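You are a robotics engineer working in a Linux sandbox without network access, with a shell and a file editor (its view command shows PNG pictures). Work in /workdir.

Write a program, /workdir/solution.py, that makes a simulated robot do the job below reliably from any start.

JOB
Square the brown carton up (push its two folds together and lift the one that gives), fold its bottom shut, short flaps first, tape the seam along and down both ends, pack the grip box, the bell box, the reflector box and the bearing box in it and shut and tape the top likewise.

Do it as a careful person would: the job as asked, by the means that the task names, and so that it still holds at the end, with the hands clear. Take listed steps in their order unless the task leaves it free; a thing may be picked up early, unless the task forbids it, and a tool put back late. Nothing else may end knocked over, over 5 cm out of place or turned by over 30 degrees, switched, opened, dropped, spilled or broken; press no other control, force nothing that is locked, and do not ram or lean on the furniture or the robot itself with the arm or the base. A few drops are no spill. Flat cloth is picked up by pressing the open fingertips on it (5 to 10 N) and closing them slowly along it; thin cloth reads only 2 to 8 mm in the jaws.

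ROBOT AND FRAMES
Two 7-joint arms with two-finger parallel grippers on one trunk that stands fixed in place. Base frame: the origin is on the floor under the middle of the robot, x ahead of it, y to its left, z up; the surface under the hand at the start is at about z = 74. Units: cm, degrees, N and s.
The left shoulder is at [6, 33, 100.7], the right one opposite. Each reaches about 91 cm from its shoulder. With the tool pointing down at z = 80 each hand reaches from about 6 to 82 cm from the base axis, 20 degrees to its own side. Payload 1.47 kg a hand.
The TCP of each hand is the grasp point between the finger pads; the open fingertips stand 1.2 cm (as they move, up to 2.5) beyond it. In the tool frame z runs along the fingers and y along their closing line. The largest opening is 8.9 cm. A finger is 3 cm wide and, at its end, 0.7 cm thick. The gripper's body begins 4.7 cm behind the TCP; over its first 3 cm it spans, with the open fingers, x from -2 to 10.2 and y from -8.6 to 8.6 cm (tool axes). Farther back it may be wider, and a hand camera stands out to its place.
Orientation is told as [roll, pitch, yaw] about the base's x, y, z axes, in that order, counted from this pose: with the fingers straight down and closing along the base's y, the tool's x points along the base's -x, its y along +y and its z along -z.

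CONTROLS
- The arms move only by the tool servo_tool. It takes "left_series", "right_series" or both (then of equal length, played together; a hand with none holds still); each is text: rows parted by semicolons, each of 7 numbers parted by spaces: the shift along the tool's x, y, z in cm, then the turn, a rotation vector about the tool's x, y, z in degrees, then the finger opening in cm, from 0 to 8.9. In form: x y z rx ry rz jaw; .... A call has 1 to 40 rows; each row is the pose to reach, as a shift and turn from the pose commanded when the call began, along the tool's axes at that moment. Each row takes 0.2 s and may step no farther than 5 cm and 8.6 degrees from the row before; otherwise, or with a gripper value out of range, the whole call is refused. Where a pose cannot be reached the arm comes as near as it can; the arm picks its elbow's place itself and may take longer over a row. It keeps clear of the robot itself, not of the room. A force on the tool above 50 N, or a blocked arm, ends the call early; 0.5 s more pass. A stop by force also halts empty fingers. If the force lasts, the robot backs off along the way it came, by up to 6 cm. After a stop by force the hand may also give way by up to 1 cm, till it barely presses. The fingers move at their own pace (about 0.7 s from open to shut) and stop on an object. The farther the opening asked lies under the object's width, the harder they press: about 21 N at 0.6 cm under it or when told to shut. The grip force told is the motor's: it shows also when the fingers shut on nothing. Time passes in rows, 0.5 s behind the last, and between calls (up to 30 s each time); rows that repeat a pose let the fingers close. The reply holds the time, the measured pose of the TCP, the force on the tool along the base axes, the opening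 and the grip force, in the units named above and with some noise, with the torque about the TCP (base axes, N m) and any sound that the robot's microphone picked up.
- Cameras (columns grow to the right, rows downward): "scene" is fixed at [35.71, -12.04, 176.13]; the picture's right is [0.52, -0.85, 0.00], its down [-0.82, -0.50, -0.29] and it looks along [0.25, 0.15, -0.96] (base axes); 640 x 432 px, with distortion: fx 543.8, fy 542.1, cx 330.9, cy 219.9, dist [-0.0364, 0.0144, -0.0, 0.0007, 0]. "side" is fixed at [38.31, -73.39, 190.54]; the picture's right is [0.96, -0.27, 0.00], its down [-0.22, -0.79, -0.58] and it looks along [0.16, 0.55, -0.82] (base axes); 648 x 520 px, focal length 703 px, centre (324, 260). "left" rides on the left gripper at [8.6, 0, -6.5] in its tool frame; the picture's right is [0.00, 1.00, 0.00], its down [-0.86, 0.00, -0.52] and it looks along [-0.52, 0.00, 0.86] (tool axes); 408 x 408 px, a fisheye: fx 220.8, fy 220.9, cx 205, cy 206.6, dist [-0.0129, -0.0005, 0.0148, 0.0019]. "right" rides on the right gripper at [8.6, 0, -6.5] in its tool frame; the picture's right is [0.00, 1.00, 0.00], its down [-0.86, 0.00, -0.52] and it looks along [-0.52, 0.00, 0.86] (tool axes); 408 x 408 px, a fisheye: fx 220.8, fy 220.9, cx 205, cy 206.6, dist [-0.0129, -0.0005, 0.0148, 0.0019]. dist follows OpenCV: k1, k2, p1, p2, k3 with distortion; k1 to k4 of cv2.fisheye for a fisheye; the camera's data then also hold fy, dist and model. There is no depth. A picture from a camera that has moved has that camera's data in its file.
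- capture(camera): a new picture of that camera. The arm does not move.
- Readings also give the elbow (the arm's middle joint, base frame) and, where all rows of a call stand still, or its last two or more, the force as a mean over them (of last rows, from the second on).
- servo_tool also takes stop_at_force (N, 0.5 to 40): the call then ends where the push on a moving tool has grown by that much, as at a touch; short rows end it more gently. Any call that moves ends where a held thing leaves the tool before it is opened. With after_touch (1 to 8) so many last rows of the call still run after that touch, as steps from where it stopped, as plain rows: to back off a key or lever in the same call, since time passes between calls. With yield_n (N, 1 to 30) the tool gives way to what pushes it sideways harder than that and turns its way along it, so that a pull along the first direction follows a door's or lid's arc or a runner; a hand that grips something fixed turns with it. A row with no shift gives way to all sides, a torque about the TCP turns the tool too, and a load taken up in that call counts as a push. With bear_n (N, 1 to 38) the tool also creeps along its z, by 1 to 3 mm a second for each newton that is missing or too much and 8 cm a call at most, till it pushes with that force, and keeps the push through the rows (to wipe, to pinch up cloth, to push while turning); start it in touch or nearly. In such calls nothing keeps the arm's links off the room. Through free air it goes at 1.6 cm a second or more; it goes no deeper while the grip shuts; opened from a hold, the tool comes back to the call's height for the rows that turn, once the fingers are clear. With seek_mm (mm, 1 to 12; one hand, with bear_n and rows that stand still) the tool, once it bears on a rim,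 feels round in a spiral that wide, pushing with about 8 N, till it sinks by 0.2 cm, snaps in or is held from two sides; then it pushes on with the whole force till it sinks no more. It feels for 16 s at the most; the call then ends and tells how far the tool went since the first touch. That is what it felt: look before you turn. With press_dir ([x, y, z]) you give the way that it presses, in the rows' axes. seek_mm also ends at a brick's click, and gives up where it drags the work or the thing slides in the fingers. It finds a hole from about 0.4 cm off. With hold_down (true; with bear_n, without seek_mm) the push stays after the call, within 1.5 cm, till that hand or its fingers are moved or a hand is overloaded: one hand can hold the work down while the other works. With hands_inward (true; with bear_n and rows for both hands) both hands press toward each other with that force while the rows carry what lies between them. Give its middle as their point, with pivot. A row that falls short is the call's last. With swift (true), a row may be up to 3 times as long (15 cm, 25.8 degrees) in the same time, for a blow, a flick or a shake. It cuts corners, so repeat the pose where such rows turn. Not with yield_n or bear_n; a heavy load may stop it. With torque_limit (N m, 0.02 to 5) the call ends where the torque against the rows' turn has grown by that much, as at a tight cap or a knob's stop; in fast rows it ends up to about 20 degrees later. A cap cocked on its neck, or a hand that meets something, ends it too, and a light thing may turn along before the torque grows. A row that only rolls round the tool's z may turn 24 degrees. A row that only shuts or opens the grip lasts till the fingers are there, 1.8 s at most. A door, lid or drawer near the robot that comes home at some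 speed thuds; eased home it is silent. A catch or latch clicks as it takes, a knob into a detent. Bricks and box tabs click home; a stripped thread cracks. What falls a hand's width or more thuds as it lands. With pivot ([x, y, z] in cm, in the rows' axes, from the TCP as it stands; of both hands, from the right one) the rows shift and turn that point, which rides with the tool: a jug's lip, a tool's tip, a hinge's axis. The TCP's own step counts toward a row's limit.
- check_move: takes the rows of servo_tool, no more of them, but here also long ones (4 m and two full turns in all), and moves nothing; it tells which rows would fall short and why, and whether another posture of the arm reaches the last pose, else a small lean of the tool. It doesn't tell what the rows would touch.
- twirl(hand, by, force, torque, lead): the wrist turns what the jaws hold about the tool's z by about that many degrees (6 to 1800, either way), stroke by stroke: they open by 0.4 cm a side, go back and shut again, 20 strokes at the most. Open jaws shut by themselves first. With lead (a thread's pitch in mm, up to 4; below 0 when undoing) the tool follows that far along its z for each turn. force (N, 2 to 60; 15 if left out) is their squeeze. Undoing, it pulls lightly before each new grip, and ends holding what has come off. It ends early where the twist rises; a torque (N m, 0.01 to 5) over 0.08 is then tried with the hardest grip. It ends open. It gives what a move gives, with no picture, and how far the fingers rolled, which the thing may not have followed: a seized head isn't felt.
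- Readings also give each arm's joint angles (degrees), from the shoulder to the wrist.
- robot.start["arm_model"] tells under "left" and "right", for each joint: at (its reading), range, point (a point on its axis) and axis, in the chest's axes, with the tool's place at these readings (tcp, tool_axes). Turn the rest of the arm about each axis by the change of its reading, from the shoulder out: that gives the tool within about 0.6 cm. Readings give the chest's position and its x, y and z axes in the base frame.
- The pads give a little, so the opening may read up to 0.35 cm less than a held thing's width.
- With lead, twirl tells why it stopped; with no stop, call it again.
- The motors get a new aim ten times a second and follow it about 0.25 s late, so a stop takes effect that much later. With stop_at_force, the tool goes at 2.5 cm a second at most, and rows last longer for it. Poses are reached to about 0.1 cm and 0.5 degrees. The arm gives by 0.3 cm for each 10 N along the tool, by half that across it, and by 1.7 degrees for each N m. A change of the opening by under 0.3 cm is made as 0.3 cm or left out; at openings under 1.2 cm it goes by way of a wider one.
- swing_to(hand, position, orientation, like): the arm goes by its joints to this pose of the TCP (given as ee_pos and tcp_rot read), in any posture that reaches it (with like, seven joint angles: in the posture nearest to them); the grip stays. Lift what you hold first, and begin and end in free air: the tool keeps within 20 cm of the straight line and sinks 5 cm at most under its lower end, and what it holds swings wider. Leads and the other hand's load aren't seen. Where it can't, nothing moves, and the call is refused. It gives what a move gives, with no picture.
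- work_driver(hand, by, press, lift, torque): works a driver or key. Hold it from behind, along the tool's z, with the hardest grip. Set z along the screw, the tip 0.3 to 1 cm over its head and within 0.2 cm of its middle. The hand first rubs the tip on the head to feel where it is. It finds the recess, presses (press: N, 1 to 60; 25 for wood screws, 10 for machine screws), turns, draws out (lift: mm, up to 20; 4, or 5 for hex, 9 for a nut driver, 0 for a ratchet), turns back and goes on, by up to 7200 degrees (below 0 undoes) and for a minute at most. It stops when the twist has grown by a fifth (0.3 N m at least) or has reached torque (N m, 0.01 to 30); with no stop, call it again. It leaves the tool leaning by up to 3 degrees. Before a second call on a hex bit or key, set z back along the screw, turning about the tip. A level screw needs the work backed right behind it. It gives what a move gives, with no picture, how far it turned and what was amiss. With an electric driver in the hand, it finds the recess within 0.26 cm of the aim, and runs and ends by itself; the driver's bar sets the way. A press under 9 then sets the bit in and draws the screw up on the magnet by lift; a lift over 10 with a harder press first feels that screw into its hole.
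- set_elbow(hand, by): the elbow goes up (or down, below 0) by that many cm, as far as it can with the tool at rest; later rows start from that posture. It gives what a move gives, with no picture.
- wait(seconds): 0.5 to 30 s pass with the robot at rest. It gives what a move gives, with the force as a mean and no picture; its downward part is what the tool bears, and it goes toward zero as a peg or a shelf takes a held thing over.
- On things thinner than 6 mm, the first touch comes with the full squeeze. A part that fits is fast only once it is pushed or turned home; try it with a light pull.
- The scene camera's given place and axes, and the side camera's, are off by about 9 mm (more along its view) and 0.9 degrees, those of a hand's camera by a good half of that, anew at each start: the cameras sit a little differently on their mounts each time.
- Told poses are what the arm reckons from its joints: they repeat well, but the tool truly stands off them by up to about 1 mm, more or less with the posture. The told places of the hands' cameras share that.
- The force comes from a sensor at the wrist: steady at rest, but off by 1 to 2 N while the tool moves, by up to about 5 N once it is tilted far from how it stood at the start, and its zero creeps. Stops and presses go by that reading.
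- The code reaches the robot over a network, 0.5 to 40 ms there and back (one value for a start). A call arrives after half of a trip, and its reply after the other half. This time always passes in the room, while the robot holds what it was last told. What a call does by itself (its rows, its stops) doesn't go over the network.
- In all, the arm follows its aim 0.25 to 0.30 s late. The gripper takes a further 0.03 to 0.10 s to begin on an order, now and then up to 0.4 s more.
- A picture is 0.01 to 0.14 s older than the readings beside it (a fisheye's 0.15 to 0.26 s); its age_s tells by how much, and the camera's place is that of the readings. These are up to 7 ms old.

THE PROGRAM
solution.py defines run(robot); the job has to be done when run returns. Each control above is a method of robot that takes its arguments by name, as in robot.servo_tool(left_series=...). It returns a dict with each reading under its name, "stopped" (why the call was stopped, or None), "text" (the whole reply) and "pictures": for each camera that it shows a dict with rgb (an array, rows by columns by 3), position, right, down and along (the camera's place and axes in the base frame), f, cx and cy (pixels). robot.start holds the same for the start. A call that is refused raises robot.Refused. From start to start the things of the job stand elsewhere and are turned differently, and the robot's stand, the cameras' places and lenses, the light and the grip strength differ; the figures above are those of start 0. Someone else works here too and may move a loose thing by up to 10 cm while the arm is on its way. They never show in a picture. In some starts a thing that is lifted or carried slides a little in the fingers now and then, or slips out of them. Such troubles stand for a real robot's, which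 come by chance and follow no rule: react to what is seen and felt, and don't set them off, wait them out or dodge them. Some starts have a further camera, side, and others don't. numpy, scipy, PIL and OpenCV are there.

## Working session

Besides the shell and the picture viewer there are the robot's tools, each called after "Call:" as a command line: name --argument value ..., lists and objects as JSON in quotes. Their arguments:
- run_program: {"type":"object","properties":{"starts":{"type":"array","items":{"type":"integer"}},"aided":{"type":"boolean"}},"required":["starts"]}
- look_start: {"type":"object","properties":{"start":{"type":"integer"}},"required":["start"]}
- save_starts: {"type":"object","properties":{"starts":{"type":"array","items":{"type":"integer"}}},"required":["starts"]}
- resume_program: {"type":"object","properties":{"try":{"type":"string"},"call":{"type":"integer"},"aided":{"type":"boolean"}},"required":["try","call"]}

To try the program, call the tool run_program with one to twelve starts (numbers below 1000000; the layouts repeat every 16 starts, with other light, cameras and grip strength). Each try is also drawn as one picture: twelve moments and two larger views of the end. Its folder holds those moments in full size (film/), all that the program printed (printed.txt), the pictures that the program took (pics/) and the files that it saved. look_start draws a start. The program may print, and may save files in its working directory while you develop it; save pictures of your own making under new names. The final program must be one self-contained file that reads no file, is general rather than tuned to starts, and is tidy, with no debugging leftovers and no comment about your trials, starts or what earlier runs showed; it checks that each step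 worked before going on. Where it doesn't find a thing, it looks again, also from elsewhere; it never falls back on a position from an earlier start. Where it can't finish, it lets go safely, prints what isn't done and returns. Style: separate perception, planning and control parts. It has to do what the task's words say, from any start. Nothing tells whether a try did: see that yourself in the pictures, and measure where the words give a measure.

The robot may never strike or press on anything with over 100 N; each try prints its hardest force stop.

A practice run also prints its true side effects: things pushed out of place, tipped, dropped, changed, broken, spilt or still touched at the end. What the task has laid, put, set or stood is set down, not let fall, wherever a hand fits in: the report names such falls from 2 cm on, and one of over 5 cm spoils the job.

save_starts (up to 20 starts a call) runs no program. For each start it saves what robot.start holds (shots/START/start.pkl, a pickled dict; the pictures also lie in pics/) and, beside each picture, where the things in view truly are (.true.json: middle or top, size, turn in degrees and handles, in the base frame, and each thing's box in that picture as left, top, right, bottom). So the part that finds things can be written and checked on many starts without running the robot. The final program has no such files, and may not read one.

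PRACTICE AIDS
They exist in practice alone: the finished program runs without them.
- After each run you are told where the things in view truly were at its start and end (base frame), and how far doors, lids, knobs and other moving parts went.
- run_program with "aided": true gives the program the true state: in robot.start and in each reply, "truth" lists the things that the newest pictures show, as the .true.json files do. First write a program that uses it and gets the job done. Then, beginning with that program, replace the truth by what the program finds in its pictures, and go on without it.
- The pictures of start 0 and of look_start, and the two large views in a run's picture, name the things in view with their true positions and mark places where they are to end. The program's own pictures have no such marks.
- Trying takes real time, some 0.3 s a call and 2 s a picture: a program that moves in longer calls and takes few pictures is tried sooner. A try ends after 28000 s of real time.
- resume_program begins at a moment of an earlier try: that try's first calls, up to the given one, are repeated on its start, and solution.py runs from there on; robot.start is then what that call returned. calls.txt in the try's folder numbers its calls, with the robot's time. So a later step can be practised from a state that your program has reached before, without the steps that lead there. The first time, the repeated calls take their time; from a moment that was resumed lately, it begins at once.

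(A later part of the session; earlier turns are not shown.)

Call:
run_program --starts '[104,105,106,107,108,109,110,111,112,113,114,115]'

```text
start 104: the program ran to its end; ended at 1300 s after 658 calls; force stops 0; side effects: none; picture: runs/070_start104/film.png
truly, at the start (base frame, cm): grip box middle [67.0, 30.7, 75.9], turned -94.0 degrees; brown carton inside top [63.7, -4.3, 81.3], turned -117.0 degrees; bell box middle [54.1, 31.5, 76.4], turned -94.0 degrees; reflector box middle [53.5, 22.2, 75.7], turned -94.0 degrees; bearing box middle [65.9, 21.4, 75.9], turned -94.0 degrees; brown carton back bottom flap middle [53.5, -14.8, 75.1], turned to 0.0 degrees (shut 90.0, open 0.0); brown carton right bottom flap middle [52.5, -17.7, 74.4], turned to -0.0 degrees (shut 90.0, open 0.0); brown carton back wall middle [61.0, -18.7, 75.1], turned to 178.0 degrees (shut 90.0, open 0.0); brown carton right wall middle [59.6, -21.4, 74.4], turned to 2.0 degrees (shut 90.0, open 0.0); brown carton front bottom flap middle [60.0, -2.4, 74.2], turned to 0.0 degrees (shut 90.0, open 0.0); brown carton left bottom flap middle [61.7, 0.1, 74.8], turned to 0.0 degrees (shut 90.0, open 0.0); brown carton left wall middle [68.8, -3.6, 74.8], turned to 2.0 degrees (shut 90.0, open 0.0); brown carton back top flap middle [68.4, -22.5, 75.1], turned to 0.0 degrees (shut 90.0, open 0.0); brown carton right top flap middle [66.7, -25.0, 74.4], turned to -0.0 degrees (shut 90.0, open 0.0); black spares tray middle [61.3, 26.5, 74.7], turned -94.0 degrees; brown carton front top flap middle [74.9, -10.1, 74.2], turned to 0.0 degrees (shut 90.0, open 0.0)
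truly, at the end (base frame, cm): brown carton middle [60.9, -19.0, 79.0], turned -172.0 degrees; grip box middle [67.2, -11.2, 76.2], turned -170.0 degrees; brown carton inside top [59.8, -11.9, 74.8], turned -172.0 degrees; bell box middle [58.9, -8.9, 76.3], turned -171.0 degrees; reflector box middle [52.9, -16.4, 76.0], turned -171.0 degrees; bearing box middle [60.0, -15.2, 75.8], turned 98.0 degrees; brown carton front top flap middle [60.4, -15.5, 83.8], turned to 90.3 degrees (shut 90.0, open 0.0); brown carton right top flap middle [53.0, -12.8, 83.4], turned to 90.0 degrees (shut 90.0, open 0.0); red tape gun middle [65.4, -47.0, 76.9], turned -13.0 degrees; brown carton right wall middle [49.5, -13.4, 79.0], turned to 87.9 degrees (shut 90.0, open 0.0); brown carton back top flap middle [58.8, -8.4, 83.8], turned to 90.3 degrees (shut 90.0, open 0.0); black spares tray middle [61.3, 26.5, 74.7], turned -94.0 degrees; brown carton left top flap middle [66.2, -11.1, 83.4], turned to 90.0 degrees (shut 90.0, open 0.0); brown carton right bottom flap middle [53.0, -12.8, 74.5], turned to 89.7 degrees (shut 90.0, open 0.0); brown carton front bottom flap middle [60.4, -15.5, 74.2], turned to 90.0 degrees (shut 90.0, open 0.0); brown carton back wall middle [58.3, -4.9, 79.0], turned to 92.1 degrees (shut 90.0, open 0.0)
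truly, parts that move: brown carton back bottom flap turns from 90 (shut) to 0 (open) degrees: 0 at the start, 0 to 90.3 on the way, 90 at the end; brown carton right bottom flap turns from 90 (shut) to 0 (open) degrees: -0 at the start, -0 to 148.7 on the way, 89.7 at the end; brown carton back wall turns from 90 (shut) to 0 (open) degrees: 178 at the start, 45 to 178 on the way, 92.1 at the end; brown carton right wall turns from 90 (shut) to 0 (open) degrees: 2 at the start, 2 to 135 on the way, 87.9 at the end; brown carton front bottom flap turns from 90 (shut) to 0 (open) degrees: 0 at the start, 0 to 90.4 on the way, 90 at the end; brown carton left bottom flap turns from 90 (shut) to 0 (open) degrees: 0 at the start, 0 to 149.7 on the way, 89.7 at the end; brown carton left wall turns from 90 (shut) to 0 (open) degrees: 2 at the start, 2 to 135 on the way, 87.9 at the end; brown carton back top flap turns from 90 (shut) to 0 (open) degrees: 0 at the start, -100.1 to 90.3 on the way, 90.3 at the end
Trying to square the carton up: the fold does not give.
The carton is packed and taped.

start 105: the program ran to its end; ended at 1343 s after 655 calls; force stops 0; side effects: none; picture: runs/070_start105/film.png
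truly, at the start (base frame, cm): brown carton middle [60.1, -15.5, 74.2], turned -82.0 degrees; grip box middle [62.9, 14.9, 75.9], turned -95.0 degrees; brown carton inside top [55.9, -16.1, 81.3], turned -82.0 degrees; bell box middle [49.9, 16.0, 76.4], turned -95.0 degrees; reflector box middle [49.1, 6.8, 75.7], turned -95.0 degrees; bearing box middle [61.6, 5.7, 75.9], turned -95.0 degrees; black spares tray middle [57.0, 10.9, 74.7], turned -95.0 degrees; brown carton left bottom flap middle [51.8, -13.7, 74.8], turned to 0.0 degrees (shut 90.0, open 0.0); brown carton front bottom flap middle [51.8, -16.7, 74.2], turned to 0.0 degrees (shut 90.0, open 0.0); brown carton back bottom flap middle [53.8, -30.6, 75.1], turned to 0.0 degrees (shut 90.0, open 0.0); brown carton left wall middle [59.7, -12.6, 74.8], turned to 2.0 degrees (shut 90.0, open 0.0); brown carton back wall middle [62.1, -29.4, 75.1], turned to 178.0 degrees (shut 90.0, open 0.0); brown carton left top flap middle [67.6, -11.4, 74.8], turned to 0.0 degrees (shut 90.0, open 0.0); brown carton front top flap middle [68.4, -14.4, 74.2], turned to 0.0 degrees (shut 90.0, open 0.0); brown carton back top flap middle [70.4, -28.2, 75.1], turned to 0.0 degrees (shut 90.0, open 0.0)
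truly, at the end (base frame, cm): brown carton middle [56.6, -25.3, 79.0], turned -166.0 degrees; grip box middle [62.2, -17.0, 76.2], turned -164.0 degrees; brown carton inside top [54.9, -18.3, 74.8], turned -166.0 degrees; bell box middle [53.6, -15.3, 76.3], turned 104.0 degrees; reflector box middle [48.5, -23.7, 76.0], turned -165.0 degrees; bearing box middle [55.2, -21.3, 75.8], turned -76.0 degrees; brown carton front top flap middle [55.8, -21.8, 83.8], turned to 90.3 degrees (shut 90.0, open 0.0); brown carton right top flap middle [48.2, -19.9, 83.4], turned to 90.0 degrees (shut 90.0, open 0.0); brown carton right wall middle [44.8, -20.8, 79.0], turned to 88.0 degrees (shut 90.0, open 0.0); brown carton back top flap middle [53.6, -14.9, 83.8], turned to 90.3 degrees (shut 90.0, open 0.0); brown carton left top flap middle [61.1, -16.9, 83.4], turned to 90.0 degrees (shut 90.0, open 0.0); red tape gun middle [63.2, -54.7, 76.9], turned 27.0 degrees; brown carton front bottom flap middle [55.8, -21.8, 74.2], turned to 90.0 degrees (shut 90.0, open 0.0); brown carton back wall middle [52.7, -11.5, 79.0], turned to 92.0 degrees (shut 90.0, open 0.0); brown carton left wall middle [64.5, -15.9, 79.0], turned to 88.0 degrees (shut 90.0, open 0.0); black spares tray middle [57.0, 10.9, 74.7], turned -95.0 degrees
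truly, parts that move: brown carton left bottom flap turns from 90 (shut) to 0 (open) degrees: 0 at the start, 0 to 149.8 on the way, 89.7 at the end; brown carton front bottom flap turns from 90 (shut) to 0 (open) degrees: 0 at the start, 0 to 90.4 on the way, 90 at the end; brown carton back bottom flap turns from 90 (shut) to 0 (open) degrees: 0 at the start, 0 to 90.4 on the way, 90 at the end; brown carton left wall turns from 90 (shut) to 0 (open) degrees: 2 at the start, 2 to 135 on the way, 88 at the end; brown carton back wall turns from 90 (shut) to 0 (open) degrees: 178 at the start, 45 to 178 on the way, 92 at the end; brown carton left top flap turns from 90 (shut) to 0 (open) degrees: 0 at the start, 0 to 142.6 on the way, 90 at the end; brown carton front top flap turns from 90 (shut) to 0 (open) degrees: 0 at the start, -99.9 to 90.3 on the way, 90.3 at the end; brown carton back top flap turns from 90 (shut) to 0 (open) degrees: 0 at the start, -99.9 to 90.4 on the way, 90.3 at the end
Trying to square the carton up: the fold does not give.
The carton is packed and taped.

start 106: the program ran to its end; ended at 1365 s after 688 calls; force stops 0; side effects: none; picture: runs/070_start106/film.png
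truly, at the start (base frame, cm): brown carton middle [58.9, -14.4, 74.2], turned -64.0 degrees; grip box middle [58.7, 8.0, 75.9], turned 95.0 degrees; brown carton inside top [55.1, -16.3, 81.3], turned -64.0 degrees; bell box middle [71.7, 9.1, 76.4], turned 95.0 degrees; reflector box middle [70.9, 18.4, 75.7], turned 95.0 degrees; bearing box middle [58.4, 17.3, 75.9], turned 95.0 degrees; brown carton front bottom flap middle [51.4, -18.2, 74.2], turned to 0.0 degrees (shut 90.0, open 0.0); brown carton left bottom flap middle [50.4, -15.3, 74.8], turned to 0.0 degrees (shut 90.0, open 0.0); brown carton back bottom flap middle [57.6, -30.7, 75.1], turned to 0.0 degrees (shut 90.0, open 0.0); brown carton right bottom flap middle [59.2, -33.2, 74.4], turned to -0.0 degrees (shut 90.0, open 0.0); brown carton left wall middle [57.5, -11.7, 74.8], turned to 2.0 degrees (shut 90.0, open 0.0); brown carton back wall middle [65.1, -27.0, 75.1], turned to 178.0 degrees (shut 90.0, open 0.0); brown carton right wall middle [66.4, -29.7, 74.4], turned to 2.0 degrees (shut 90.0, open 0.0); brown carton left top flap middle [64.7, -8.2, 74.8], turned to 0.0 degrees (shut 90.0, open 0.0); brown carton front top flap middle [66.4, -10.7, 74.2], turned to 0.0 degrees (shut 90.0, open 0.0); brown carton back top flap middle [72.6, -23.3, 75.1], turned to 0.0 degrees (shut 90.0, open 0.0)
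truly, at the end (base frame, cm): brown carton middle [57.5, -25.1, 79.0], turned -166.0 degrees; grip box middle [63.0, -16.7, 76.2], turned 16.0 degrees; brown carton inside top [55.8, -18.1, 74.8], turned -166.0 degrees; bell box middle [54.7, -15.3, 76.3], turned -77.0 degrees; reflector box middle [49.5, -23.4, 76.0], turned 14.0 degrees; bearing box middle [56.3, -21.1, 75.8], turned 104.0 degrees; brown carton right top flap middle [49.1, -19.6, 83.4], turned to 90.1 degrees (shut 90.0, open 0.0); brown carton front top flap middle [56.7, -21.6, 83.8], turned to 90.3 degrees (shut 90.0, open 0.0); brown carton right wall middle [45.7, -20.6, 79.0], turned to 87.9 degrees (shut 90.0, open 0.0); brown carton back top flap middle [54.4, -14.7, 83.8], turned to 90.3 degrees (shut 90.0, open 0.0); brown carton left top flap middle [62.0, -16.7, 83.4], turned to 90.0 degrees (shut 90.0, open 0.0); brown carton right bottom flap middle [49.1, -19.6, 74.5], turned to 89.7 degrees (shut 90.0, open 0.0); red tape gun middle [62.3, -56.4, 76.9], turned -7.0 degrees; brown carton front bottom flap middle [56.7, -21.6, 74.2], turned to 90.0 degrees (shut 90.0, open 0.0); brown carton back wall middle [53.6, -11.2, 79.0], turned to 92.1 degrees (shut 90.0, open 0.0); brown carton left wall middle [65.4, -15.7, 79.0], turned to 87.9 degrees (shut 90.0, open 0.0)
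truly, parts that move: brown carton front bottom flap turns from 90 (shut) to 0 (open) degrees: 0 at the start, -1.2 to 90.3 on the way, 90 at the end; brown carton left bottom flap turns from 90 (shut) to 0 (open) degrees: 0 at the start, 0 to 146.7 on the way, 89.7 at the end; brown carton back bottom flap turns from 90 (shut) to 0 (open) degrees: 0 at the start, 0 to 90.3 on the way, 90 at the end; brown carton right bottom flap turns from 90 (shut) to 0 (open) degrees: -0 at the start, -0 to 144.9 on the way, 89.7 at the end; brown carton left wall turns from 90 (shut) to 0 (open) degrees: 2 at the start, 2 to 135 on the way, 87.9 at the end; brown carton back wall turns from 90 (shut) to 0 (open) degrees: 178 at the start, 45 to 178 on the way, 92.1 at the end; brown carton right wall turns from 90 (shut) to 0 (open) degrees: 2 at the start, 2 to 135 on the way, 87.9 at the end; brown carton left top flap turns from 90 (shut) to 0 (open) degrees: 0 at the start, 0 to 142.6 on the way, 90 at the end
Trying to square the carton up: the fold does not give.
Trying to pack the bearing box: it is not between the fingers.
The carton is packed and taped.

start 107: the program ran to its end; ended at 1275 s after 656 calls; force stops 0; side effects: none; picture: runs/070_start107/film.png
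truly, at the start (base frame, cm): brown carton middle [65.8, -4.3, 74.2], turned -106.0 degrees; grip box middle [62.1, 36.8, 75.9], turned 0.0 degrees; brown carton inside top [61.8, -3.1, 81.3], turned -106.0 degrees; bell box middle [62.0, 23.8, 76.4], turned 0.0 degrees; reflector box middle [71.3, 23.8, 75.7], turned 0.0 degrees; bearing box middle [71.4, 36.3, 75.9], turned 0.0 degrees; brown carton back bottom flap middle [53.9, -15.4, 75.1], turned to 0.0 degrees (shut 90.0, open 0.0); brown carton front bottom flap middle [57.8, -2.0, 74.2], turned to 0.0 degrees (shut 90.0, open 0.0); brown carton left bottom flap middle [59.0, 0.8, 74.8], turned to 0.0 degrees (shut 90.0, open 0.0); brown carton back wall middle [61.9, -17.7, 75.1], turned to 178.0 degrees (shut 90.0, open 0.0); brown carton left wall middle [66.7, -1.4, 74.8], turned to 2.0 degrees (shut 90.0, open 0.0); brown carton back top flap middle [70.0, -20.1, 75.1], turned to 0.0 degrees (shut 90.0, open 0.0); brown carton front top flap middle [73.9, -6.7, 74.2], turned to 0.0 degrees (shut 90.0, open 0.0); brown carton left top flap middle [74.4, -3.7, 74.8], turned to 0.0 degrees (shut 90.0, open 0.0); black spares tray middle [66.5, 31.3, 74.7], turned 0.0 degrees
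truly, at the end (base frame, cm): brown carton middle [62.9, -5.5, 79.0], turned 173.0 degrees; grip box middle [70.8, 0.3, 76.2], turned -8.0 degrees; brown carton inside top [63.8, 1.6, 74.8], turned 173.0 degrees; bell box middle [63.8, 4.8, 76.3], turned -97.0 degrees; reflector box middle [56.0, -0.7, 76.0], turned -7.0 degrees; bearing box middle [63.2, -1.3, 75.8], turned -98.0 degrees; brown carton right top flap middle [57.0, 2.6, 83.4], turned to 90.0 degrees (shut 90.0, open 0.0); brown carton back top flap middle [63.8, 5.3, 83.8], turned to 90.3 degrees (shut 90.0, open 0.0); red tape gun middle [66.0, -40.8, 76.9], turned -5.0 degrees; brown carton right wall middle [53.5, 3.0, 79.0], turned to 88.1 degrees (shut 90.0, open 0.0); brown carton back wall middle [64.3, 8.8, 79.0], turned to 91.9 degrees (shut 90.0, open 0.0); brown carton front top flap middle [63.4, -1.9, 83.8], turned to 90.3 degrees (shut 90.0, open 0.0); brown carton left top flap middle [70.1, 0.7, 83.4], turned to 90.0 degrees (shut 90.0, open 0.0)
truly, parts that move: brown carton back bottom flap turns from 90 (shut) to 0 (open) degrees: 0 at the start, 0 to 90.4 on the way, 90 at the end; brown carton front bottom flap turns from 90 (shut) to 0 (open) degrees: 0 at the start, -0.1 to 90.4 on the way, 90 at the end; brown carton left bottom flap turns from 90 (shut) to 0 (open) degrees: 0 at the start, 0 to 151.2 on the way, 89.7 at the end; brown carton back wall turns from 90 (shut) to 0 (open) degrees: 178 at the start, 45 to 178 on the way, 91.9 at the end; brown carton left wall turns from 90 (shut) to 0 (open) degrees: 2 at the start, 2 to 135 on the way, 88.1 at the end; brown carton back top flap turns from 90 (shut) to 0 (open) degrees: 0 at the start, -99.3 to 90.3 on the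 way, 90.3 at the end; brown carton front top flap turns from 90 (shut) to 0 (open) degrees: 0 at the start, -99.8 to 90.3 on the way, 90.3 at the end; brown carton left top flap turns from 90 (shut) to 0 (open) degrees: 0 at the start, 0 to 142 on the way, 90 at the end
Trying to square the carton up: the fold does not give.
The carton is packed and taped.

start 108: the program ran to its end; ended at 1280 s after 650 calls; force stops 0; side effects: none; picture: runs/070_start108/film.png
truly, at the start (base frame, cm): brown carton middle [58.2, -14.6, 74.2], turned -97.0 degrees; grip box middle [63.1, 6.9, 75.9], turned 90.0 degrees; brown carton inside top [54.0, -14.1, 81.3], turned -97.0 degrees; bell box middle [76.1, 6.9, 76.4], turned 90.0 degrees; reflector box middle [76.0, 16.2, 75.7], turned 90.0 degrees; bearing box middle [63.5, 16.2, 75.9], turned 90.0 degrees; brown carton back bottom flap middle [48.2, -27.5, 75.1], turned to 0.0 degrees (shut 90.0, open 0.0); brown carton back wall middle [56.5, -28.5, 75.1], turned to 178.0 degrees (shut 90.0, open 0.0); brown carton back top flap middle [64.8, -29.5, 75.1], turned to 0.0 degrees (shut 90.0, open 0.0); brown carton front bottom flap middle [49.8, -13.6, 74.2], turned to 0.0 degrees (shut 90.0, open 0.0); brown carton left bottom flap middle [50.6, -10.6, 74.8], turned to 0.0 degrees (shut 90.0, open 0.0); brown carton left wall middle [58.5, -11.6, 74.8], turned to 2.0 degrees (shut 90.0, open 0.0); brown carton front top flap middle [66.5, -15.6, 74.2], turned to 0.0 degrees (shut 90.0, open 0.0); brown carton left top flap middle [66.5, -12.5, 74.8], turned to 0.0 degrees (shut 90.0, open 0.0); black spares tray middle [68.5, 11.4, 74.7], turned 90.0 degrees; red tape gun middle [66.1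, -50.4, 76.9], turned -13.0 degrees
truly, at the end (base frame, cm): brown carton middle [59.4, -23.6, 79.0], turned -174.0 degrees; grip box middle [65.8, -16.1, 76.2], turned 4.0 degrees; brown carton inside top [58.7, -16.5, 74.8], turned -174.0 degrees; bell box middle [58.2, -13.2, 76.3], turned -83.0 degrees; reflector box middle [51.6, -20.3, 76.0], turned 7.0 degrees; bearing box middle [58.7, -19.5, 75.8], turned 96.0 degrees; brown carton front top flap middle [59.1, -20.1, 83.8], turned to 90.3 degrees (shut 90.0, open 0.0); brown carton right top flap middle [52.0, -17.1, 83.4], turned to 90.0 degrees (shut 90.0, open 0.0); brown carton right wall middle [48.4, -17.5, 79.0], turned to 88.6 degrees (shut 90.0, open 0.0); brown carton back top flap middle [58.0, -12.9, 83.8], turned to 90.3 degrees (shut 90.0, open 0.0); brown carton left top flap middle [65.1, -15.9, 83.4], turned to 90.0 degrees (shut 90.0, open 0.0); red tape gun middle [66.4, -50.3, 76.9], turned -13.0 degrees; brown carton front bottom flap middle [59.1, -20.1, 74.2], turned to 90.0 degrees (shut 90.0, open 0.0); brown carton back wall middle [57.7, -9.4, 79.0], turned to 91.4 degrees (shut 90.0, open 0.0); brown carton left wall middle [68.7, -15.5, 79.0], turned to 88.6 degrees (shut 90.0, open 0.0); brown carton back bottom flap middle [58.0, -12.9, 74.2], turned to 90.0 degrees (shut 90.0, open 0.0)
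truly, parts that move: brown carton back bottom flap turns from 90 (shut) to 0 (open) degrees: 0 at the start, 0 to 90.6 on the way, 90 at the end; brown carton back wall turns from 90 (shut) to 0 (open) degrees: 178 at the start, 45 to 178 on the way, 91.4 at the end; brown carton back top flap turns from 90 (shut) to 0 (open) degrees: 0 at the start, -99.1 to 90.3 on the way, 90.3 at the end; brown carton front bottom flap turns from 90 (shut) to 0 (open) degrees: 0 at the start, -0.3 to 90.5 on the way, 90 at the end; brown carton left bottom flap turns from 90 (shut) to 0 (open) degrees: 0 at the start, 0 to 139.9 on the way, 89.7 at the end; brown carton left wall turns from 90 (shut) to 0 (open) degrees: 2 at the start, 2 to 135 on the way, 88.6 at the end; brown carton front top flap turns from 90 (shut) to 0 (open) degrees: 0 at the start, -100.1 to 90.3 on the way, 90.3 at the end; brown carton left top flap turns from 90 (shut) to 0 (open) degrees: 0 at the start, 0 to 142.6 on the way, 90 at the end
The carton is packed and taped.

start 109: the program ran to its end; ended at 1353 s after 690 calls; force stops 0; side effects: none; picture: runs/070_start109/film.png
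truly, at the start (base frame, cm): brown carton middle [63.3, -2.3, 74.2], turned -76.0 degrees; grip box middle [71.1, 27.4, 75.9], turned -94.0 degrees; brown carton inside top [59.2, -3.4, 81.3], turned -76.0 degrees; bell box middle [58.1, 28.4, 76.4], turned -94.0 degrees; reflector box middle [57.4, 19.1, 75.7], turned -94.0 degrees; bearing box middle [69.9, 18.2, 75.9], turned -94.0 degrees; brown carton left bottom flap middle [54.8, -1.4, 74.8], turned to 0.0 degrees (shut 90.0, open 0.0); brown carton front bottom flap middle [55.1, -4.4, 74.2], turned to 0.0 degrees (shut 90.0, open 0.0); brown carton back bottom flap middle [58.6, -17.9, 75.1], turned to 0.0 degrees (shut 90.0, open 0.0); brown carton left wall middle [62.5, 0.6, 74.8], turned to 2.0 degrees (shut 90.0, open 0.0); brown carton back wall middle [66.8, -15.8, 75.1], turned to 178.0 degrees (shut 90.0, open 0.0); black spares tray middle [65.3, 23.4, 74.7], turned -94.0 degrees; brown carton left top flap middle [70.2, 2.6, 74.8], turned to 0.0 degrees (shut 90.0, open 0.0); brown carton front top flap middle [71.4, -0.2, 74.2], turned to 0.0 degrees (shut 90.0, open 0.0); brown carton back top flap middle [74.9, -13.7, 75.1], turned to 0.0 degrees (shut 90.0, open 0.0)
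truly, at the end (base frame, cm): brown carton middle [59.5, -17.1, 79.0], turned -169.0 degrees; grip box middle [65.1, -8.9, 76.2], turned -172.0 degrees; brown carton inside top [58.1, -10.1, 74.8], turned -169.0 degrees; bell box middle [57.2, -6.8, 76.3], turned 101.0 degrees; reflector box middle [51.5, -14.9, 76.0], turned -164.0 degrees; bearing box middle [58.4, -13.2, 75.8], turned -79.0 degrees; brown carton front top flap middle [58.8, -13.6, 83.8], turned to 90.3 degrees (shut 90.0, open 0.0); red tape gun middle [65.9, -42.8, 76.9], turned 10.0 degrees; brown carton right top flap middle [51.4, -11.3, 83.4], turned to 90.0 degrees (shut 90.0, open 0.0); brown carton right wall middle [47.9, -12.0, 79.0], turned to 88.5 degrees (shut 90.0, open 0.0); brown carton back top flap middle [57.1, -6.6, 83.8], turned to 90.3 degrees (shut 90.0, open 0.0); brown carton back wall middle [56.5, -3.1, 79.0], turned to 91.5 degrees (shut 90.0, open 0.0); brown carton left top flap middle [64.5, -9.0, 83.4], turned to 90.0 degrees (shut 90.0, open 0.0); black spares tray middle [65.3, 23.4, 74.7], turned -94.0 degrees; brown carton front bottom flap middle [58.8, -13.6, 74.2], turned to 90.0 degrees (shut 90.0, open 0.0)
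truly, parts that move: brown carton left bottom flap turns from 90 (shut) to 0 (open) degrees: 0 at the start, 0 to 138.3 on the way, 89.7 at the end; brown carton front bottom flap turns from 90 (shut) to 0 (open) degrees: 0 at the start, 0 to 90.4 on the way, 90 at the end; brown carton back bottom flap turns from 90 (shut) to 0 (open) degrees: 0 at the start, 0 to 90.5 on the way, 90 at the end; brown carton left wall turns from 90 (shut) to 0 (open) degrees: 2 at the start, 2 to 135 on the way, 88.5 at the end; brown carton back wall turns from 90 (shut) to 0 (open) degrees: 178 at the start, 45 to 178 on the way, 91.5 at the end; brown carton left top flap turns from 90 (shut) to 0 (open) degrees: 0 at the start, 0 to 142.6 on the way, 90 at the end; brown carton front top flap turns from 90 (shut) to 0 (open) degrees: 0 at the start, -100.1 to 90.3 on the way, 90.3 at the end; brown carton back top flap turns from 90 (shut) to 0 (open) degrees: 0 at the start, -97.7 to 90.3 on the way, 90.3 at the end
Trying to square the carton up: the fold does not give.
The carton is packed and taped.

start 110: the program ran to its end; ended at 1241 s after 639 calls; force stops 0; side effects: none; picture: runs/070_start110/film.png
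truly, at the start (base frame, cm): brown carton middle [58.4, -13.0, 74.2], turned -90.0 degrees; grip box middle [65.0, 16.5, 75.9], turned -90.0 degrees; brown carton inside top [54.2, -13.0, 81.3], turned -90.0 degrees; bell box middle [52.0, 16.5, 76.4], turned -90.0 degrees; reflector box middle [52.0, 7.2, 75.7], turned -90.0 degrees; bearing box middle [64.5, 7.2, 75.9], turned -90.0 degrees; brown carton back wall middle [58.4, -27.0, 75.1], turned to 178.0 degrees (shut 90.0, open 0.0); brown carton back bottom flap middle [50.1, -27.0, 75.1], turned to 0.0 degrees (shut 90.0, open 0.0); brown carton back top flap middle [66.8, -27.0, 75.1], turned to 0.0 degrees (shut 90.0, open 0.0); red tape gun middle [60.5, -53.0, 76.9], turned 0.0 degrees; brown carton front bottom flap middle [50.1, -13.0, 74.2], turned to 0.0 degrees (shut 90.0, open 0.0); brown carton front top flap middle [66.8, -13.0, 74.2], turned to 0.0 degrees (shut 90.0, open 0.0); brown carton left wall middle [58.4, -10.0, 74.8], turned to 2.0 degrees (shut 90.0, open 0.0); brown carton left bottom flap middle [50.5, -10.0, 74.8], turned to 0.0 degrees (shut 90.0, open 0.0); black spares tray middle [59.5, 12.0, 74.7], turned -90.0 degrees; brown carton left top flap middle [66.4, -10.0, 74.8], turned to 0.0 degrees (shut 90.0, open 0.0)
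truly, at the end (base frame, cm): brown carton middle [57.3, -23.2, 79.0], turned -165.0 degrees; grip box middle [62.7, -14.6, 76.2], turned -163.0 degrees; brown carton inside top [55.5, -16.3, 74.8], turned -165.0 degrees; bell box middle [54.5, -13.0, 76.3], turned -76.0 degrees; reflector box middle [49.1, -21.2, 76.0], turned -164.0 degrees; bearing box middle [56.3, -19.2, 75.8], turned -75.0 degrees; brown carton right top flap middle [48.8, -17.9, 83.4], turned to 90.0 degrees (shut 90.0, open 0.0); brown carton front top flap middle [56.4, -19.7, 83.8], turned to 90.3 degrees (shut 90.0, open 0.0); brown carton right wall middle [45.4, -18.9, 79.0], turned to 87.9 degrees (shut 90.0, open 0.0); brown carton back top flap middle [54.1, -12.9, 83.8], turned to 90.3 degrees (shut 90.0, open 0.0); red tape gun middle [60.7, -52.6, 76.9], turned 0.0 degrees; brown carton left top flap middle [61.7, -14.8, 83.4], turned to 90.0 degrees (shut 90.0, open 0.0); brown carton front bottom flap middle [56.4, -19.7, 74.2], turned to 90.0 degrees (shut 90.0, open 0.0); black spares tray middle [59.5, 12.0, 74.7], turned -90.0 degrees; brown carton back wall middle [53.2, -9.4, 79.0], turned to 92.1 degrees (shut 90.0, open 0.0); brown carton left wall middle [65.1, -13.7, 79.0], turned to 87.9 degrees (shut 90.0, open 0.0)
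truly, parts that move: brown carton back wall turns from 90 (shut) to 0 (open) degrees: 178 at the start, 45 to 178 on the way, 92.1 at the end; brown carton back bottom flap turns from 90 (shut) to 0 (open) degrees: 0 at the start, 0 to 90.4 on the way, 90 at the end; brown carton back top flap turns from 90 (shut) to 0 (open) degrees: 0 at the start, -100.3 to 90.4 on the way, 90.3 at the end; brown carton front bottom flap turns from 90 (shut) to 0 (open) degrees: 0 at the start, -0.5 to 90.3 on the way, 90 at the end; brown carton front top flap turns from 90 (shut) to 0 (open) degrees: 0 at the start, -99.9 to 90.3 on the way, 90.3 at the end; brown carton left wall turns from 90 (shut) to 0 (open) degrees: 2 at the start, 2 to 135 on the way, 87.9 at the end; brown carton left bottom flap turns from 90 (shut) to 0 (open) degrees: 0 at the start, 0 to 146.4 on the way, 89.7 at the end; brown carton left top flap turns from 90 (shut) to 0 (open) degrees: 0 at the start, 0 to 142.7 on the way, 90 at the end
The carton is packed and taped.

start 111: the program ran to its end; ended at 1352 s after 663 calls; force stops 0; side effects: none; picture: runs/070_start111/film.png
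truly, at the start (base frame, cm): brown carton middle [59.2, -17.9, 74.2], turned -103.0 degrees; grip box middle [55.2, 18.2, 75.9], turned -2.0 degrees; brown carton inside top [55.1, -16.9, 81.3], turned -103.0 degrees; bell box middle [54.7, 5.2, 76.4], turned -2.0 degrees; reflector box middle [64.0, 4.9, 75.7], turned -2.0 degrees; bearing box middle [64.5, 17.4, 75.9], turned -2.0 degrees; black spares tray middle [59.5, 12.5, 74.7], turned -2.0 degrees; brown carton back bottom flap middle [47.8, -29.6, 75.1], turned to 0.0 degrees (shut 90.0, open 0.0); brown carton front bottom flap middle [51.0, -16.0, 74.2], turned to 0.0 degrees (shut 90.0, open 0.0); brown carton left bottom flap middle [52.1, -13.1, 74.8], turned to 0.0 degrees (shut 90.0, open 0.0); brown carton back wall middle [56.0, -31.5, 75.1], turned to 178.0 degrees (shut 90.0, open 0.0); brown carton left wall middle [59.9, -14.9, 74.8], turned to 2.0 degrees (shut 90.0, open 0.0); brown carton back top flap middle [64.2, -33.4, 75.1], turned to 0.0 degrees (shut 90.0, open 0.0); brown carton front top flap middle [67.4, -19.8, 74.2], turned to 0.0 degrees (shut 90.0, open 0.0); brown carton left top flap middle [67.7, -16.8, 74.8], turned to 0.0 degrees (shut 90.0, open 0.0)
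truly, at the end (base frame, cm): brown carton middle [58.9, -25.0, 79.0], turned -174.0 degrees; grip box middle [65.3, -17.7, 76.2], turned -174.0 degrees; brown carton inside top [58.1, -17.9, 74.8], turned -174.0 degrees; bell box middle [57.5, -14.7, 76.3], turned -83.0 degrees; reflector box middle [51.0, -22.1, 76.0], turned 7.0 degrees; bearing box middle [58.1, -20.8, 75.8], turned -84.0 degrees; brown carton front top flap middle [58.5, -21.5, 83.8], turned to 90.3 degrees (shut 90.0, open 0.0); brown carton right top flap middle [51.3, -18.5, 83.4], turned to 90.0 degrees (shut 90.0, open 0.0); brown carton right wall middle [47.7, -19.0, 79.0], turned to 87.9 degrees (shut 90.0, open 0.0); brown carton back top flap middle [57.2, -14.3, 83.8], turned to 90.3 degrees (shut 90.0, open 0.0); brown carton left top flap middle [64.5, -17.3, 83.4], turned to 90.0 degrees (shut 90.0, open 0.0); red tape gun middle [64.8, -50.7, 76.9], turned 9.0 degrees; brown carton front bottom flap middle [58.5, -21.5, 74.2], turned to 90.0 degrees (shut 90.0, open 0.0); black spares tray middle [59.5, 12.5, 74.7], turned -2.0 degrees; brown carton back wall middle [56.8, -10.8, 79.0], turned to 92.1 degrees (shut 90.0, open 0.0); brown carton left wall middle [68.0, -16.7, 79.0], turned to 87.9 degrees (shut 90.0, open 0.0)
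truly, parts that move: brown carton back bottom flap turns from 90 (shut) to 0 (open) degrees: 0 at the start, 0 to 90.4 on the way, 90 at the end; brown carton front bottom flap turns from 90 (shut) to 0 (open) degrees: 0 at the start, -0.2 to 90.4 on the way, 90 at the end; brown carton left bottom flap turns from 90 (shut) to 0 (open) degrees: 0 at the start, 0 to 143.2 on the way, 89.7 at the end; brown carton back wall turns from 90 (shut) to 0 (open) degrees: 178 at the start, 45 to 178 on the way, 92.1 at the end; brown carton left wall turns from 90 (shut) to 0 (open) degrees: 2 at the start, 2 to 135 on the way, 87.9 at the end; brown carton back top flap turns from 90 (shut) to 0 (open) degrees: 0 at the start, -99 to 90.3 on the way, 90.3 at the end; brown carton front top flap turns from 90 (shut) to 0 (open) degrees: 0 at the start, -100.4 to 90.3 on the way, 90.3 at the end; brown carton left top flap turns from 90 (shut) to 0 (open) degrees: 0 at the start, 0 to 142.6 on the way, 90 at the end
Trying to square the carton up: the fold does not give.
The carton is packed and taped.

start 112: the program ran to its end; ended at 1025 s after 513 calls; force stops 0; side effects: none; picture: runs/070_start112/film.png
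truly, at the start (base frame, cm): grip box middle [62.0, 15.3, 75.9], turned 177.0 degrees; brown carton inside top [59.3, -15.4, 81.3], turned -87.0 degrees; bell box middle [62.7, 28.3, 76.4], turned 177.0 degrees; reflector box middle [53.4, 28.8, 75.7], turned 177.0 degrees; bearing box middle [52.8, 16.3, 75.9], turned 177.0 degrees; black spares tray middle [57.8, 21.1, 74.7], turned 177.0 degrees; brown carton left bottom flap middle [55.4, -12.6, 74.8], turned to 0.0 degrees (shut 90.0, open 0.0); brown carton front bottom flap middle [55.2, -15.6, 74.2], turned to 0.0 degrees (shut 90.0, open 0.0); brown carton back bottom flap middle [55.9, -29.6, 75.1], turned to 0.0 degrees (shut 90.0, open 0.0); brown carton left wall middle [63.4, -12.2, 74.8], turned to 2.0 degrees (shut 90.0, open 0.0); brown carton right bottom flap middle [56.4, -32.6, 74.4], turned to -0.0 degrees (shut 90.0, open 0.0)
truly, at the end (base frame, cm): brown carton middle [60.5, -18.5, 79.0], turned -163.0 degrees; grip box middle [59.0, -11.6, 75.9], turned -162.0 degrees; brown carton inside top [58.4, -11.6, 74.8], turned -163.0 degrees; bell box middle [62.7, 28.3, 76.4], turned 177.0 degrees; reflector box middle [53.4, 28.8, 75.7], turned 177.0 degrees; bearing box middle [52.8, 16.3, 75.9], turned 177.0 degrees; brown carton front top flap middle [61.3, -21.3, 85.7], turned to -56.9 degrees (shut 90.0, open 0.0); brown carton right top flap middle [48.4, -14.6, 87.0], turned to -1.4 degrees (shut 90.0, open 0.0); black spares tray middle [57.8, 21.1, 74.7], turned 177.0 degrees; brown carton right wall middle [48.5, -14.6, 79.0], turned to 88.9 degrees (shut 90.0, open 0.0); brown carton left top flap middle [68.0, -8.7, 87.0], turned to 0.0 degrees (shut 90.0, open 0.0);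 red tape gun middle [62.2, -46.2, 76.9], turned 8.0 degrees; brown carton back top flap middle [55.2, -1.9, 85.7], turned to -58.6 degrees (shut 90.0, open 0.0); brown carton right bottom flap middle [51.9, -13.5, 74.6], turned to 89.8 degrees (shut 90.0, open 0.0); brown carton front bottom flap middle [59.4, -15.0, 74.2], turned to 90.1 degrees (shut 90.0, open 0.0); brown carton back wall middle [56.0, -4.8, 79.0], turned to 91.1 degrees (shut 90.0, open 0.0)
truly, parts that move: brown carton left bottom flap turns from 90 (shut) to 0 (open) degrees: 0 at the start, 0 to 149.2 on the way, 89.8 at the end; brown carton front bottom flap turns from 90 (shut) to 0 (open) degrees: 0 at the start, -0.3 to 90.4 on the way, 90.1 at the end; brown carton back bottom flap turns from 90 (shut) to 0 (open) degrees: 0 at the start, 0 to 90.4 on the way, 89.9 at the end; brown carton left wall turns from 90 (shut) to 0 (open) degrees: 2 at the start, 2 to 135 on the way, 88.9 at the end; brown carton right bottom flap turns from 90 (shut) to 0 (open) degrees: -0 at the start, -0 to 142.4 on the way, 89.8 at the end; brown carton back wall turns from 90 (shut) to 0 (open) degrees: 178 at the start, 45 to 178 on the way, 91.1 at the end; brown carton right top flap turns from 90 (shut) to 0 (open) degrees: -0 at the start, -1.5 to 0.1 on the way, -1.4 at the end; brown carton back top flap turns from 90 (shut) to 0 (open) degrees: 0 at the start, -100.1 to 1 on the way, -58.6 at the end
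Stopped: could not pack the grip box. Not done: pack the grip box, pack the bell box, pack the reflector box, pack the bearing box, fold the short top flaps, fold the long top flaps, tape the top.

start 113: the program ran to its end; ended at 1330 s after 651 calls; force stops 0; side effects: none; picture: runs/070_start113/film.png
truly, at the start (base frame, cm): brown carton middle [61.7, -17.5, 74.2], turned -96.0 degrees; grip box middle [54.9, 6.0, 75.9], turned 91.0 degrees; brown carton inside top [57.5, -17.1, 81.3], turned -96.0 degrees; bell box middle [67.9, 6.3, 76.4], turned 91.0 degrees; reflector box middle [67.7, 15.6, 75.7], turned 91.0 degrees; bearing box middle [55.2, 15.3, 75.9], turned 91.0 degrees; brown carton back bottom flap middle [51.8, -30.5, 75.1], turned to 0.0 degrees (shut 90.0, open 0.0); brown carton front bottom flap middle [53.4, -16.6, 74.2], turned to 0.0 degrees (shut 90.0, open 0.0); brown carton left bottom flap middle [54.1, -13.7, 74.8], turned to 0.0 degrees (shut 90.0, open 0.0); black spares tray middle [60.3, 10.6, 74.7], turned 91.0 degrees; brown carton back wall middle [60.1, -31.4, 75.1], turned to 178.0 degrees (shut 90.0, open 0.0); brown carton left wall middle [62.1, -14.6, 74.8], turned to 2.0 degrees (shut 90.0, open 0.0); brown carton back top flap middle [68.5, -32.4, 75.1], turned to 0.0 degrees (shut 90.0, open 0.0); brown carton left top flap middle [70.0, -15.4, 74.8], turned to 0.0 degrees (shut 90.0, open 0.0); brown carton front top flap middle [70.0, -18.5, 74.2], turned to 0.0 degrees (shut 90.0, open 0.0)
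truly, at the end (base frame, cm): brown carton middle [55.9, -24.3, 79.0], turned -168.0 degrees; grip box middle [61.8, -16.4, 76.2], turned -169.0 degrees; brown carton inside top [54.4, -17.2, 74.8], turned -168.0 degrees; bell box middle [53.3, -13.8, 76.3], turned -78.0 degrees; reflector box middle [48.0, -21.8, 76.0], turned 18.0 degrees; bearing box middle [55.1, -20.0, 75.8], turned -78.0 degrees; brown carton front top flap middle [55.2, -20.8, 83.8], turned to 90.3 degrees (shut 90.0, open 0.0); brown carton right top flap middle [47.8, -18.5, 83.4], turned to 90.0 degrees (shut 90.0, open 0.0); brown carton right wall middle [44.3, -19.3, 79.0], turned to 88.8 degrees (shut 90.0, open 0.0); brown carton back top flap middle [53.4, -13.7, 83.8], turned to 90.3 degrees (shut 90.0, open 0.0); red tape gun middle [58.5, -54.7, 76.9], turned 0.0 degrees; brown carton left top flap middle [60.8, -16.0, 83.4], turned to 90.0 degrees (shut 90.0, open 0.0); brown carton front bottom flap middle [55.2, -20.8, 74.2], turned to 90.0 degrees (shut 90.0, open 0.0); brown carton back wall middle [52.7, -10.3, 79.0], turned to 91.2 degrees (shut 90.0, open 0.0); brown carton left wall middle [64.3, -15.2, 79.0], turned to 88.8 degrees (shut 90.0, open 0.0); black spares tray middle [60.3, 10.6, 74.7], turned 91.0 degrees
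truly, parts that move: brown carton back bottom flap turns from 90 (shut) to 0 (open) degrees: 0 at the start, 0 to 90.4 on the way, 90 at the end; brown carton front bottom flap turns from 90 (shut) to 0 (open) degrees: 0 at the start, 0 to 90.4 on the way, 90 at the end; brown carton left bottom flap turns from 90 (shut) to 0 (open) degrees: 0 at the start, 0 to 143 on the way, 89.7 at the end; brown carton back wall turns from 90 (shut) to 0 (open) degrees: 178 at the start, 45 to 178 on the way, 91.2 at the end; brown carton left wall turns from 90 (shut) to 0 (open) degrees: 2 at the start, 2 to 135 on the way, 88.8 at the end; brown carton back top flap turns from 90 (shut) to 0 (open) degrees: 0 at the start, -99.2 to 90.3 on the way, 90.3 at the end; brown carton left top flap turns from 90 (shut) to 0 (open) degrees: 0 at the start, 0 to 142.7 on the way, 90 at the end; brown carton front top flap turns from 90 (shut) to 0 (open) degrees: 0 at the start, -100.5 to 90.3 on the way, 90.3 at the end
Trying to pack the grip box: a hand met something on its way in.
The carton is packed and taped.

start 114: the program ran to its end; ended at 1408 s after 719 calls; force stops 0; side effects: none; picture: runs/070_start114/film.png
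truly, at the start (base frame, cm): brown carton middle [64.6, -4.3, 74.2], turned -72.0 degrees; grip box middle [57.1, 32.8, 75.9], turned 3.0 degrees; brown carton inside top [60.6, -5.6, 81.3], turned -72.0 degrees; bell box middle [57.8, 19.8, 76.4], turned 3.0 degrees; reflector box middle [67.1, 20.3, 75.7], turned 3.0 degrees; bearing box middle [66.4, 32.8, 75.9], turned 3.0 degrees; brown carton front bottom flap middle [56.6, -6.8, 74.2], turned to 0.0 degrees (shut 90.0, open 0.0); brown carton left bottom flap middle [56.1, -3.9, 74.8], turned to 0.0 degrees (shut 90.0, open 0.0); brown carton back bottom flap middle [60.9, -20.2, 75.1], turned to 0.0 degrees (shut 90.0, open 0.0); black spares tray middle [61.9, 27.5, 74.7], turned 3.0 degrees; brown carton left wall middle [63.7, -1.4, 74.8], turned to 2.0 degrees (shut 90.0, open 0.0); brown carton back wall middle [68.9, -17.6, 75.1], turned to 178.0 degrees (shut 90.0, open 0.0)
truly, at the end (base frame, cm): brown carton middle [63.7, -10.7, 79.0], turned 175.0 degrees; grip box middle [71.5, -4.8, 76.2], turned -6.0 degrees; brown carton inside top [64.3, -3.6, 74.8], turned 175.0 degrees; bell box middle [64.2, -0.1, 76.3], turned -95.0 degrees; reflector box middle [56.8, -6.1, 76.0], turned -4.0 degrees; bearing box middle [64.1, -6.4, 75.8], turned -96.0 degrees; brown carton right top flap middle [57.6, -2.8, 83.4], turned to 90.0 degrees (shut 90.0, open 0.0); brown carton back top flap middle [64.3, 0.1, 83.8], turned to 90.3 degrees (shut 90.0, open 0.0); brown carton right wall middle [54.0, -2.6, 79.0], turned to 88.5 degrees (shut 90.0, open 0.0); red tape gun middle [72.5, -48.6, 76.9], turned 18.0 degrees; brown carton back wall middle [64.6, 3.6, 79.0], turned to 91.5 degrees (shut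 90.0, open 0.0); black spares tray middle [61.9, 27.5, 74.7], turned 3.0 degrees; brown carton front top flap middle [64.0, -7.1, 83.8], turned to 90.3 degrees (shut 90.0, open 0.0)
truly, parts that move: brown carton front bottom flap turns from 90 (shut) to 0 (open) degrees: 0 at the start, -0.2 to 90.4 on the way, 90 at the end; brown carton left bottom flap turns from 90 (shut) to 0 (open) degrees: 0 at the start, 0 to 150.9 on the way, 89.7 at the end; brown carton back bottom flap turns from 90 (shut) to 0 (open) degrees: 0 at the start, 0 to 90.4 on the way, 90 at the end; brown carton left wall turns from 90 (shut) to 0 (open) degrees: 2 at the start, 2 to 135 on the way, 88.5 at the end; brown carton back wall turns from 90 (shut) to 0 (open) degrees: 178 at the start, 45 to 178 on the way, 91.5 at the end; brown carton left top flap turns from 90 (shut) to 0 (open) degrees: 0 at the start, 0 to 142.4 on the way, 90 at the end; brown carton front top flap turns from 90 (shut) to 0 (open) degrees: 0 at the start, -99.3 to 90.3 on the way, 90.3 at the end; brown carton back top flap turns from 90 (shut) to 0 (open) degrees: 0 at the start, -100.4 to 90.3 on the way, 90.3 at the end
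Trying to square the carton up: the fold does not give.
Trying to pack the bell box: it is not between the fingers.
Trying to pack the reflector box: it is not between the fingers.
The carton is packed and taped.

start 115: the program ran to its end; ended at 1460 s after 748 calls; force stops 0; side effects: none; picture: runs/070_start115/film.png
truly, at the start (base frame, cm): brown carton middle [57.2, -9.7, 74.2], turned -92.0 degrees; grip box middle [66.8, 22.5, 75.9], turned -98.0 degrees; brown carton inside top [53.0, -9.5, 81.3], turned -92.0 degrees; bell box middle [54.0, 24.3, 76.4], turned -98.0 degrees; reflector box middle [52.7, 15.1, 75.7], turned -98.0 degrees; bearing box middle [65.1, 13.4, 75.9], turned -98.0 degrees; black spares tray middle [60.8, 18.8, 74.7], turned -98.0 degrees; brown carton front bottom flap middle [48.9, -9.3, 74.2], turned to 0.0 degrees (shut 90.0, open 0.0); brown carton left bottom flap middle [49.4, -6.3, 74.8], turned to 0.0 degrees (shut 90.0, open 0.0); brown carton back bottom flap middle [48.3, -23.3, 75.1], turned to 0.0 degrees (shut 90.0, open 0.0); brown carton right bottom flap middle [48.5, -26.3, 74.4], turned to -0.0 degrees (shut 90.0, open 0.0); brown carton left wall middle [57.4, -6.7, 74.8], turned to 2.0 degrees (shut 90.0, open 0.0); brown carton back wall middle [56.6, -23.7, 75.1], turned to 178.0 degrees (shut 90.0, open 0.0); brown carton right wall middle [56.5, -26.7, 74.4], turned to 2.0 degrees (shut 90.0, open 0.0); brown carton left top flap middle [65.3, -7.0, 74.8], turned to 0.0 degrees (shut 90.0, open 0.0); brown carton front top flap middle [65.6, -10.0, 74.2], turned to 0.0 degrees (shut 90.0, open 0.0)
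truly, at the end (base frame, cm): brown carton middle [57.0, -21.3, 79.0], turned -166.0 degrees; grip box middle [62.4, -12.9, 76.2], turned -164.0 degrees; brown carton inside top [55.2, -14.4, 74.8], turned -166.0 degrees; bell box middle [54.0, -11.4, 76.3], turned 105.0 degrees; reflector box middle [48.7, -19.8, 76.0], turned -164.0 degrees; bearing box middle [55.7, -17.3, 75.8], turned -75.0 degrees; brown carton front top flap middle [56.1, -17.9, 83.8], turned to 90.3 degrees (shut 90.0, open 0.0); brown carton right top flap middle [48.6, -16.0, 83.4], turned to 90.1 degrees (shut 90.0, open 0.0); brown carton right wall middle [45.1, -17.0, 79.0], turned to 88.0 degrees (shut 90.0, open 0.0); red tape gun middle [63.5, -51.2, 76.9], turned -22.0 degrees; brown carton back top flap middle [53.9, -11.0, 83.8], turned to 90.3 degrees (shut 90.0, open 0.0); brown carton left top flap middle [61.4, -12.9, 83.4], turned to 90.0 degrees (shut 90.0, open 0.0); brown carton right bottom flap middle [48.6, -16.0, 74.5], turned to 89.7 degrees (shut 90.0, open 0.0); brown carton front bottom flap middle [56.1, -17.9, 74.2], turned to 90.0 degrees (shut 90.0, open 0.0); black spares tray middle [60.8, 18.8, 74.7], turned -98.0 degrees; brown carton back wall middle [53.0, -7.5, 79.0], turned to 92.0 degrees (shut 90.0, open 0.0)
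truly, parts that move: brown carton front bottom flap turns from 90 (shut) to 0 (open) degrees: 0 at the start, -0.7 to 90.6 on the way, 90 at the end; brown carton left bottom flap turns from 90 (shut) to 0 (open) degrees: 0 at the start, 0 to 159.1 on the way, 89.7 at the end; brown carton back bottom flap turns from 90 (shut) to 0 (open) degrees: 0 at the start, 0 to 90.4 on the way, 90 at the end; brown carton right bottom flap turns from 90 (shut) to 0 (open) degrees: -0 at the start, -0 to 141.1 on the way, 89.7 at the end; brown carton left wall turns from 90 (shut) to 0 (open) degrees: 2 at the start, 2 to 135 on the way, 88 at the end; brown carton back wall turns from 90 (shut) to 0 (open) degrees: 178 at the start, 45 to 178 on the way, 92 at the end; brown carton right wall turns from 90 (shut) to 0 (open) degrees: 2 at the start, 2 to 135 on the way, 88 at the end; brown carton left top flap turns from 90 (shut) to 0 (open) degrees: 0 at the start, 0 to 142.5 on the way, 90 at the end
Trying to square the carton up: the fold does not give.
Trying to tape the bottom: the tape gun has slipped out of the hand.
Trying to turn the carton over: it has been moved.
The carton is packed and taped.
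```

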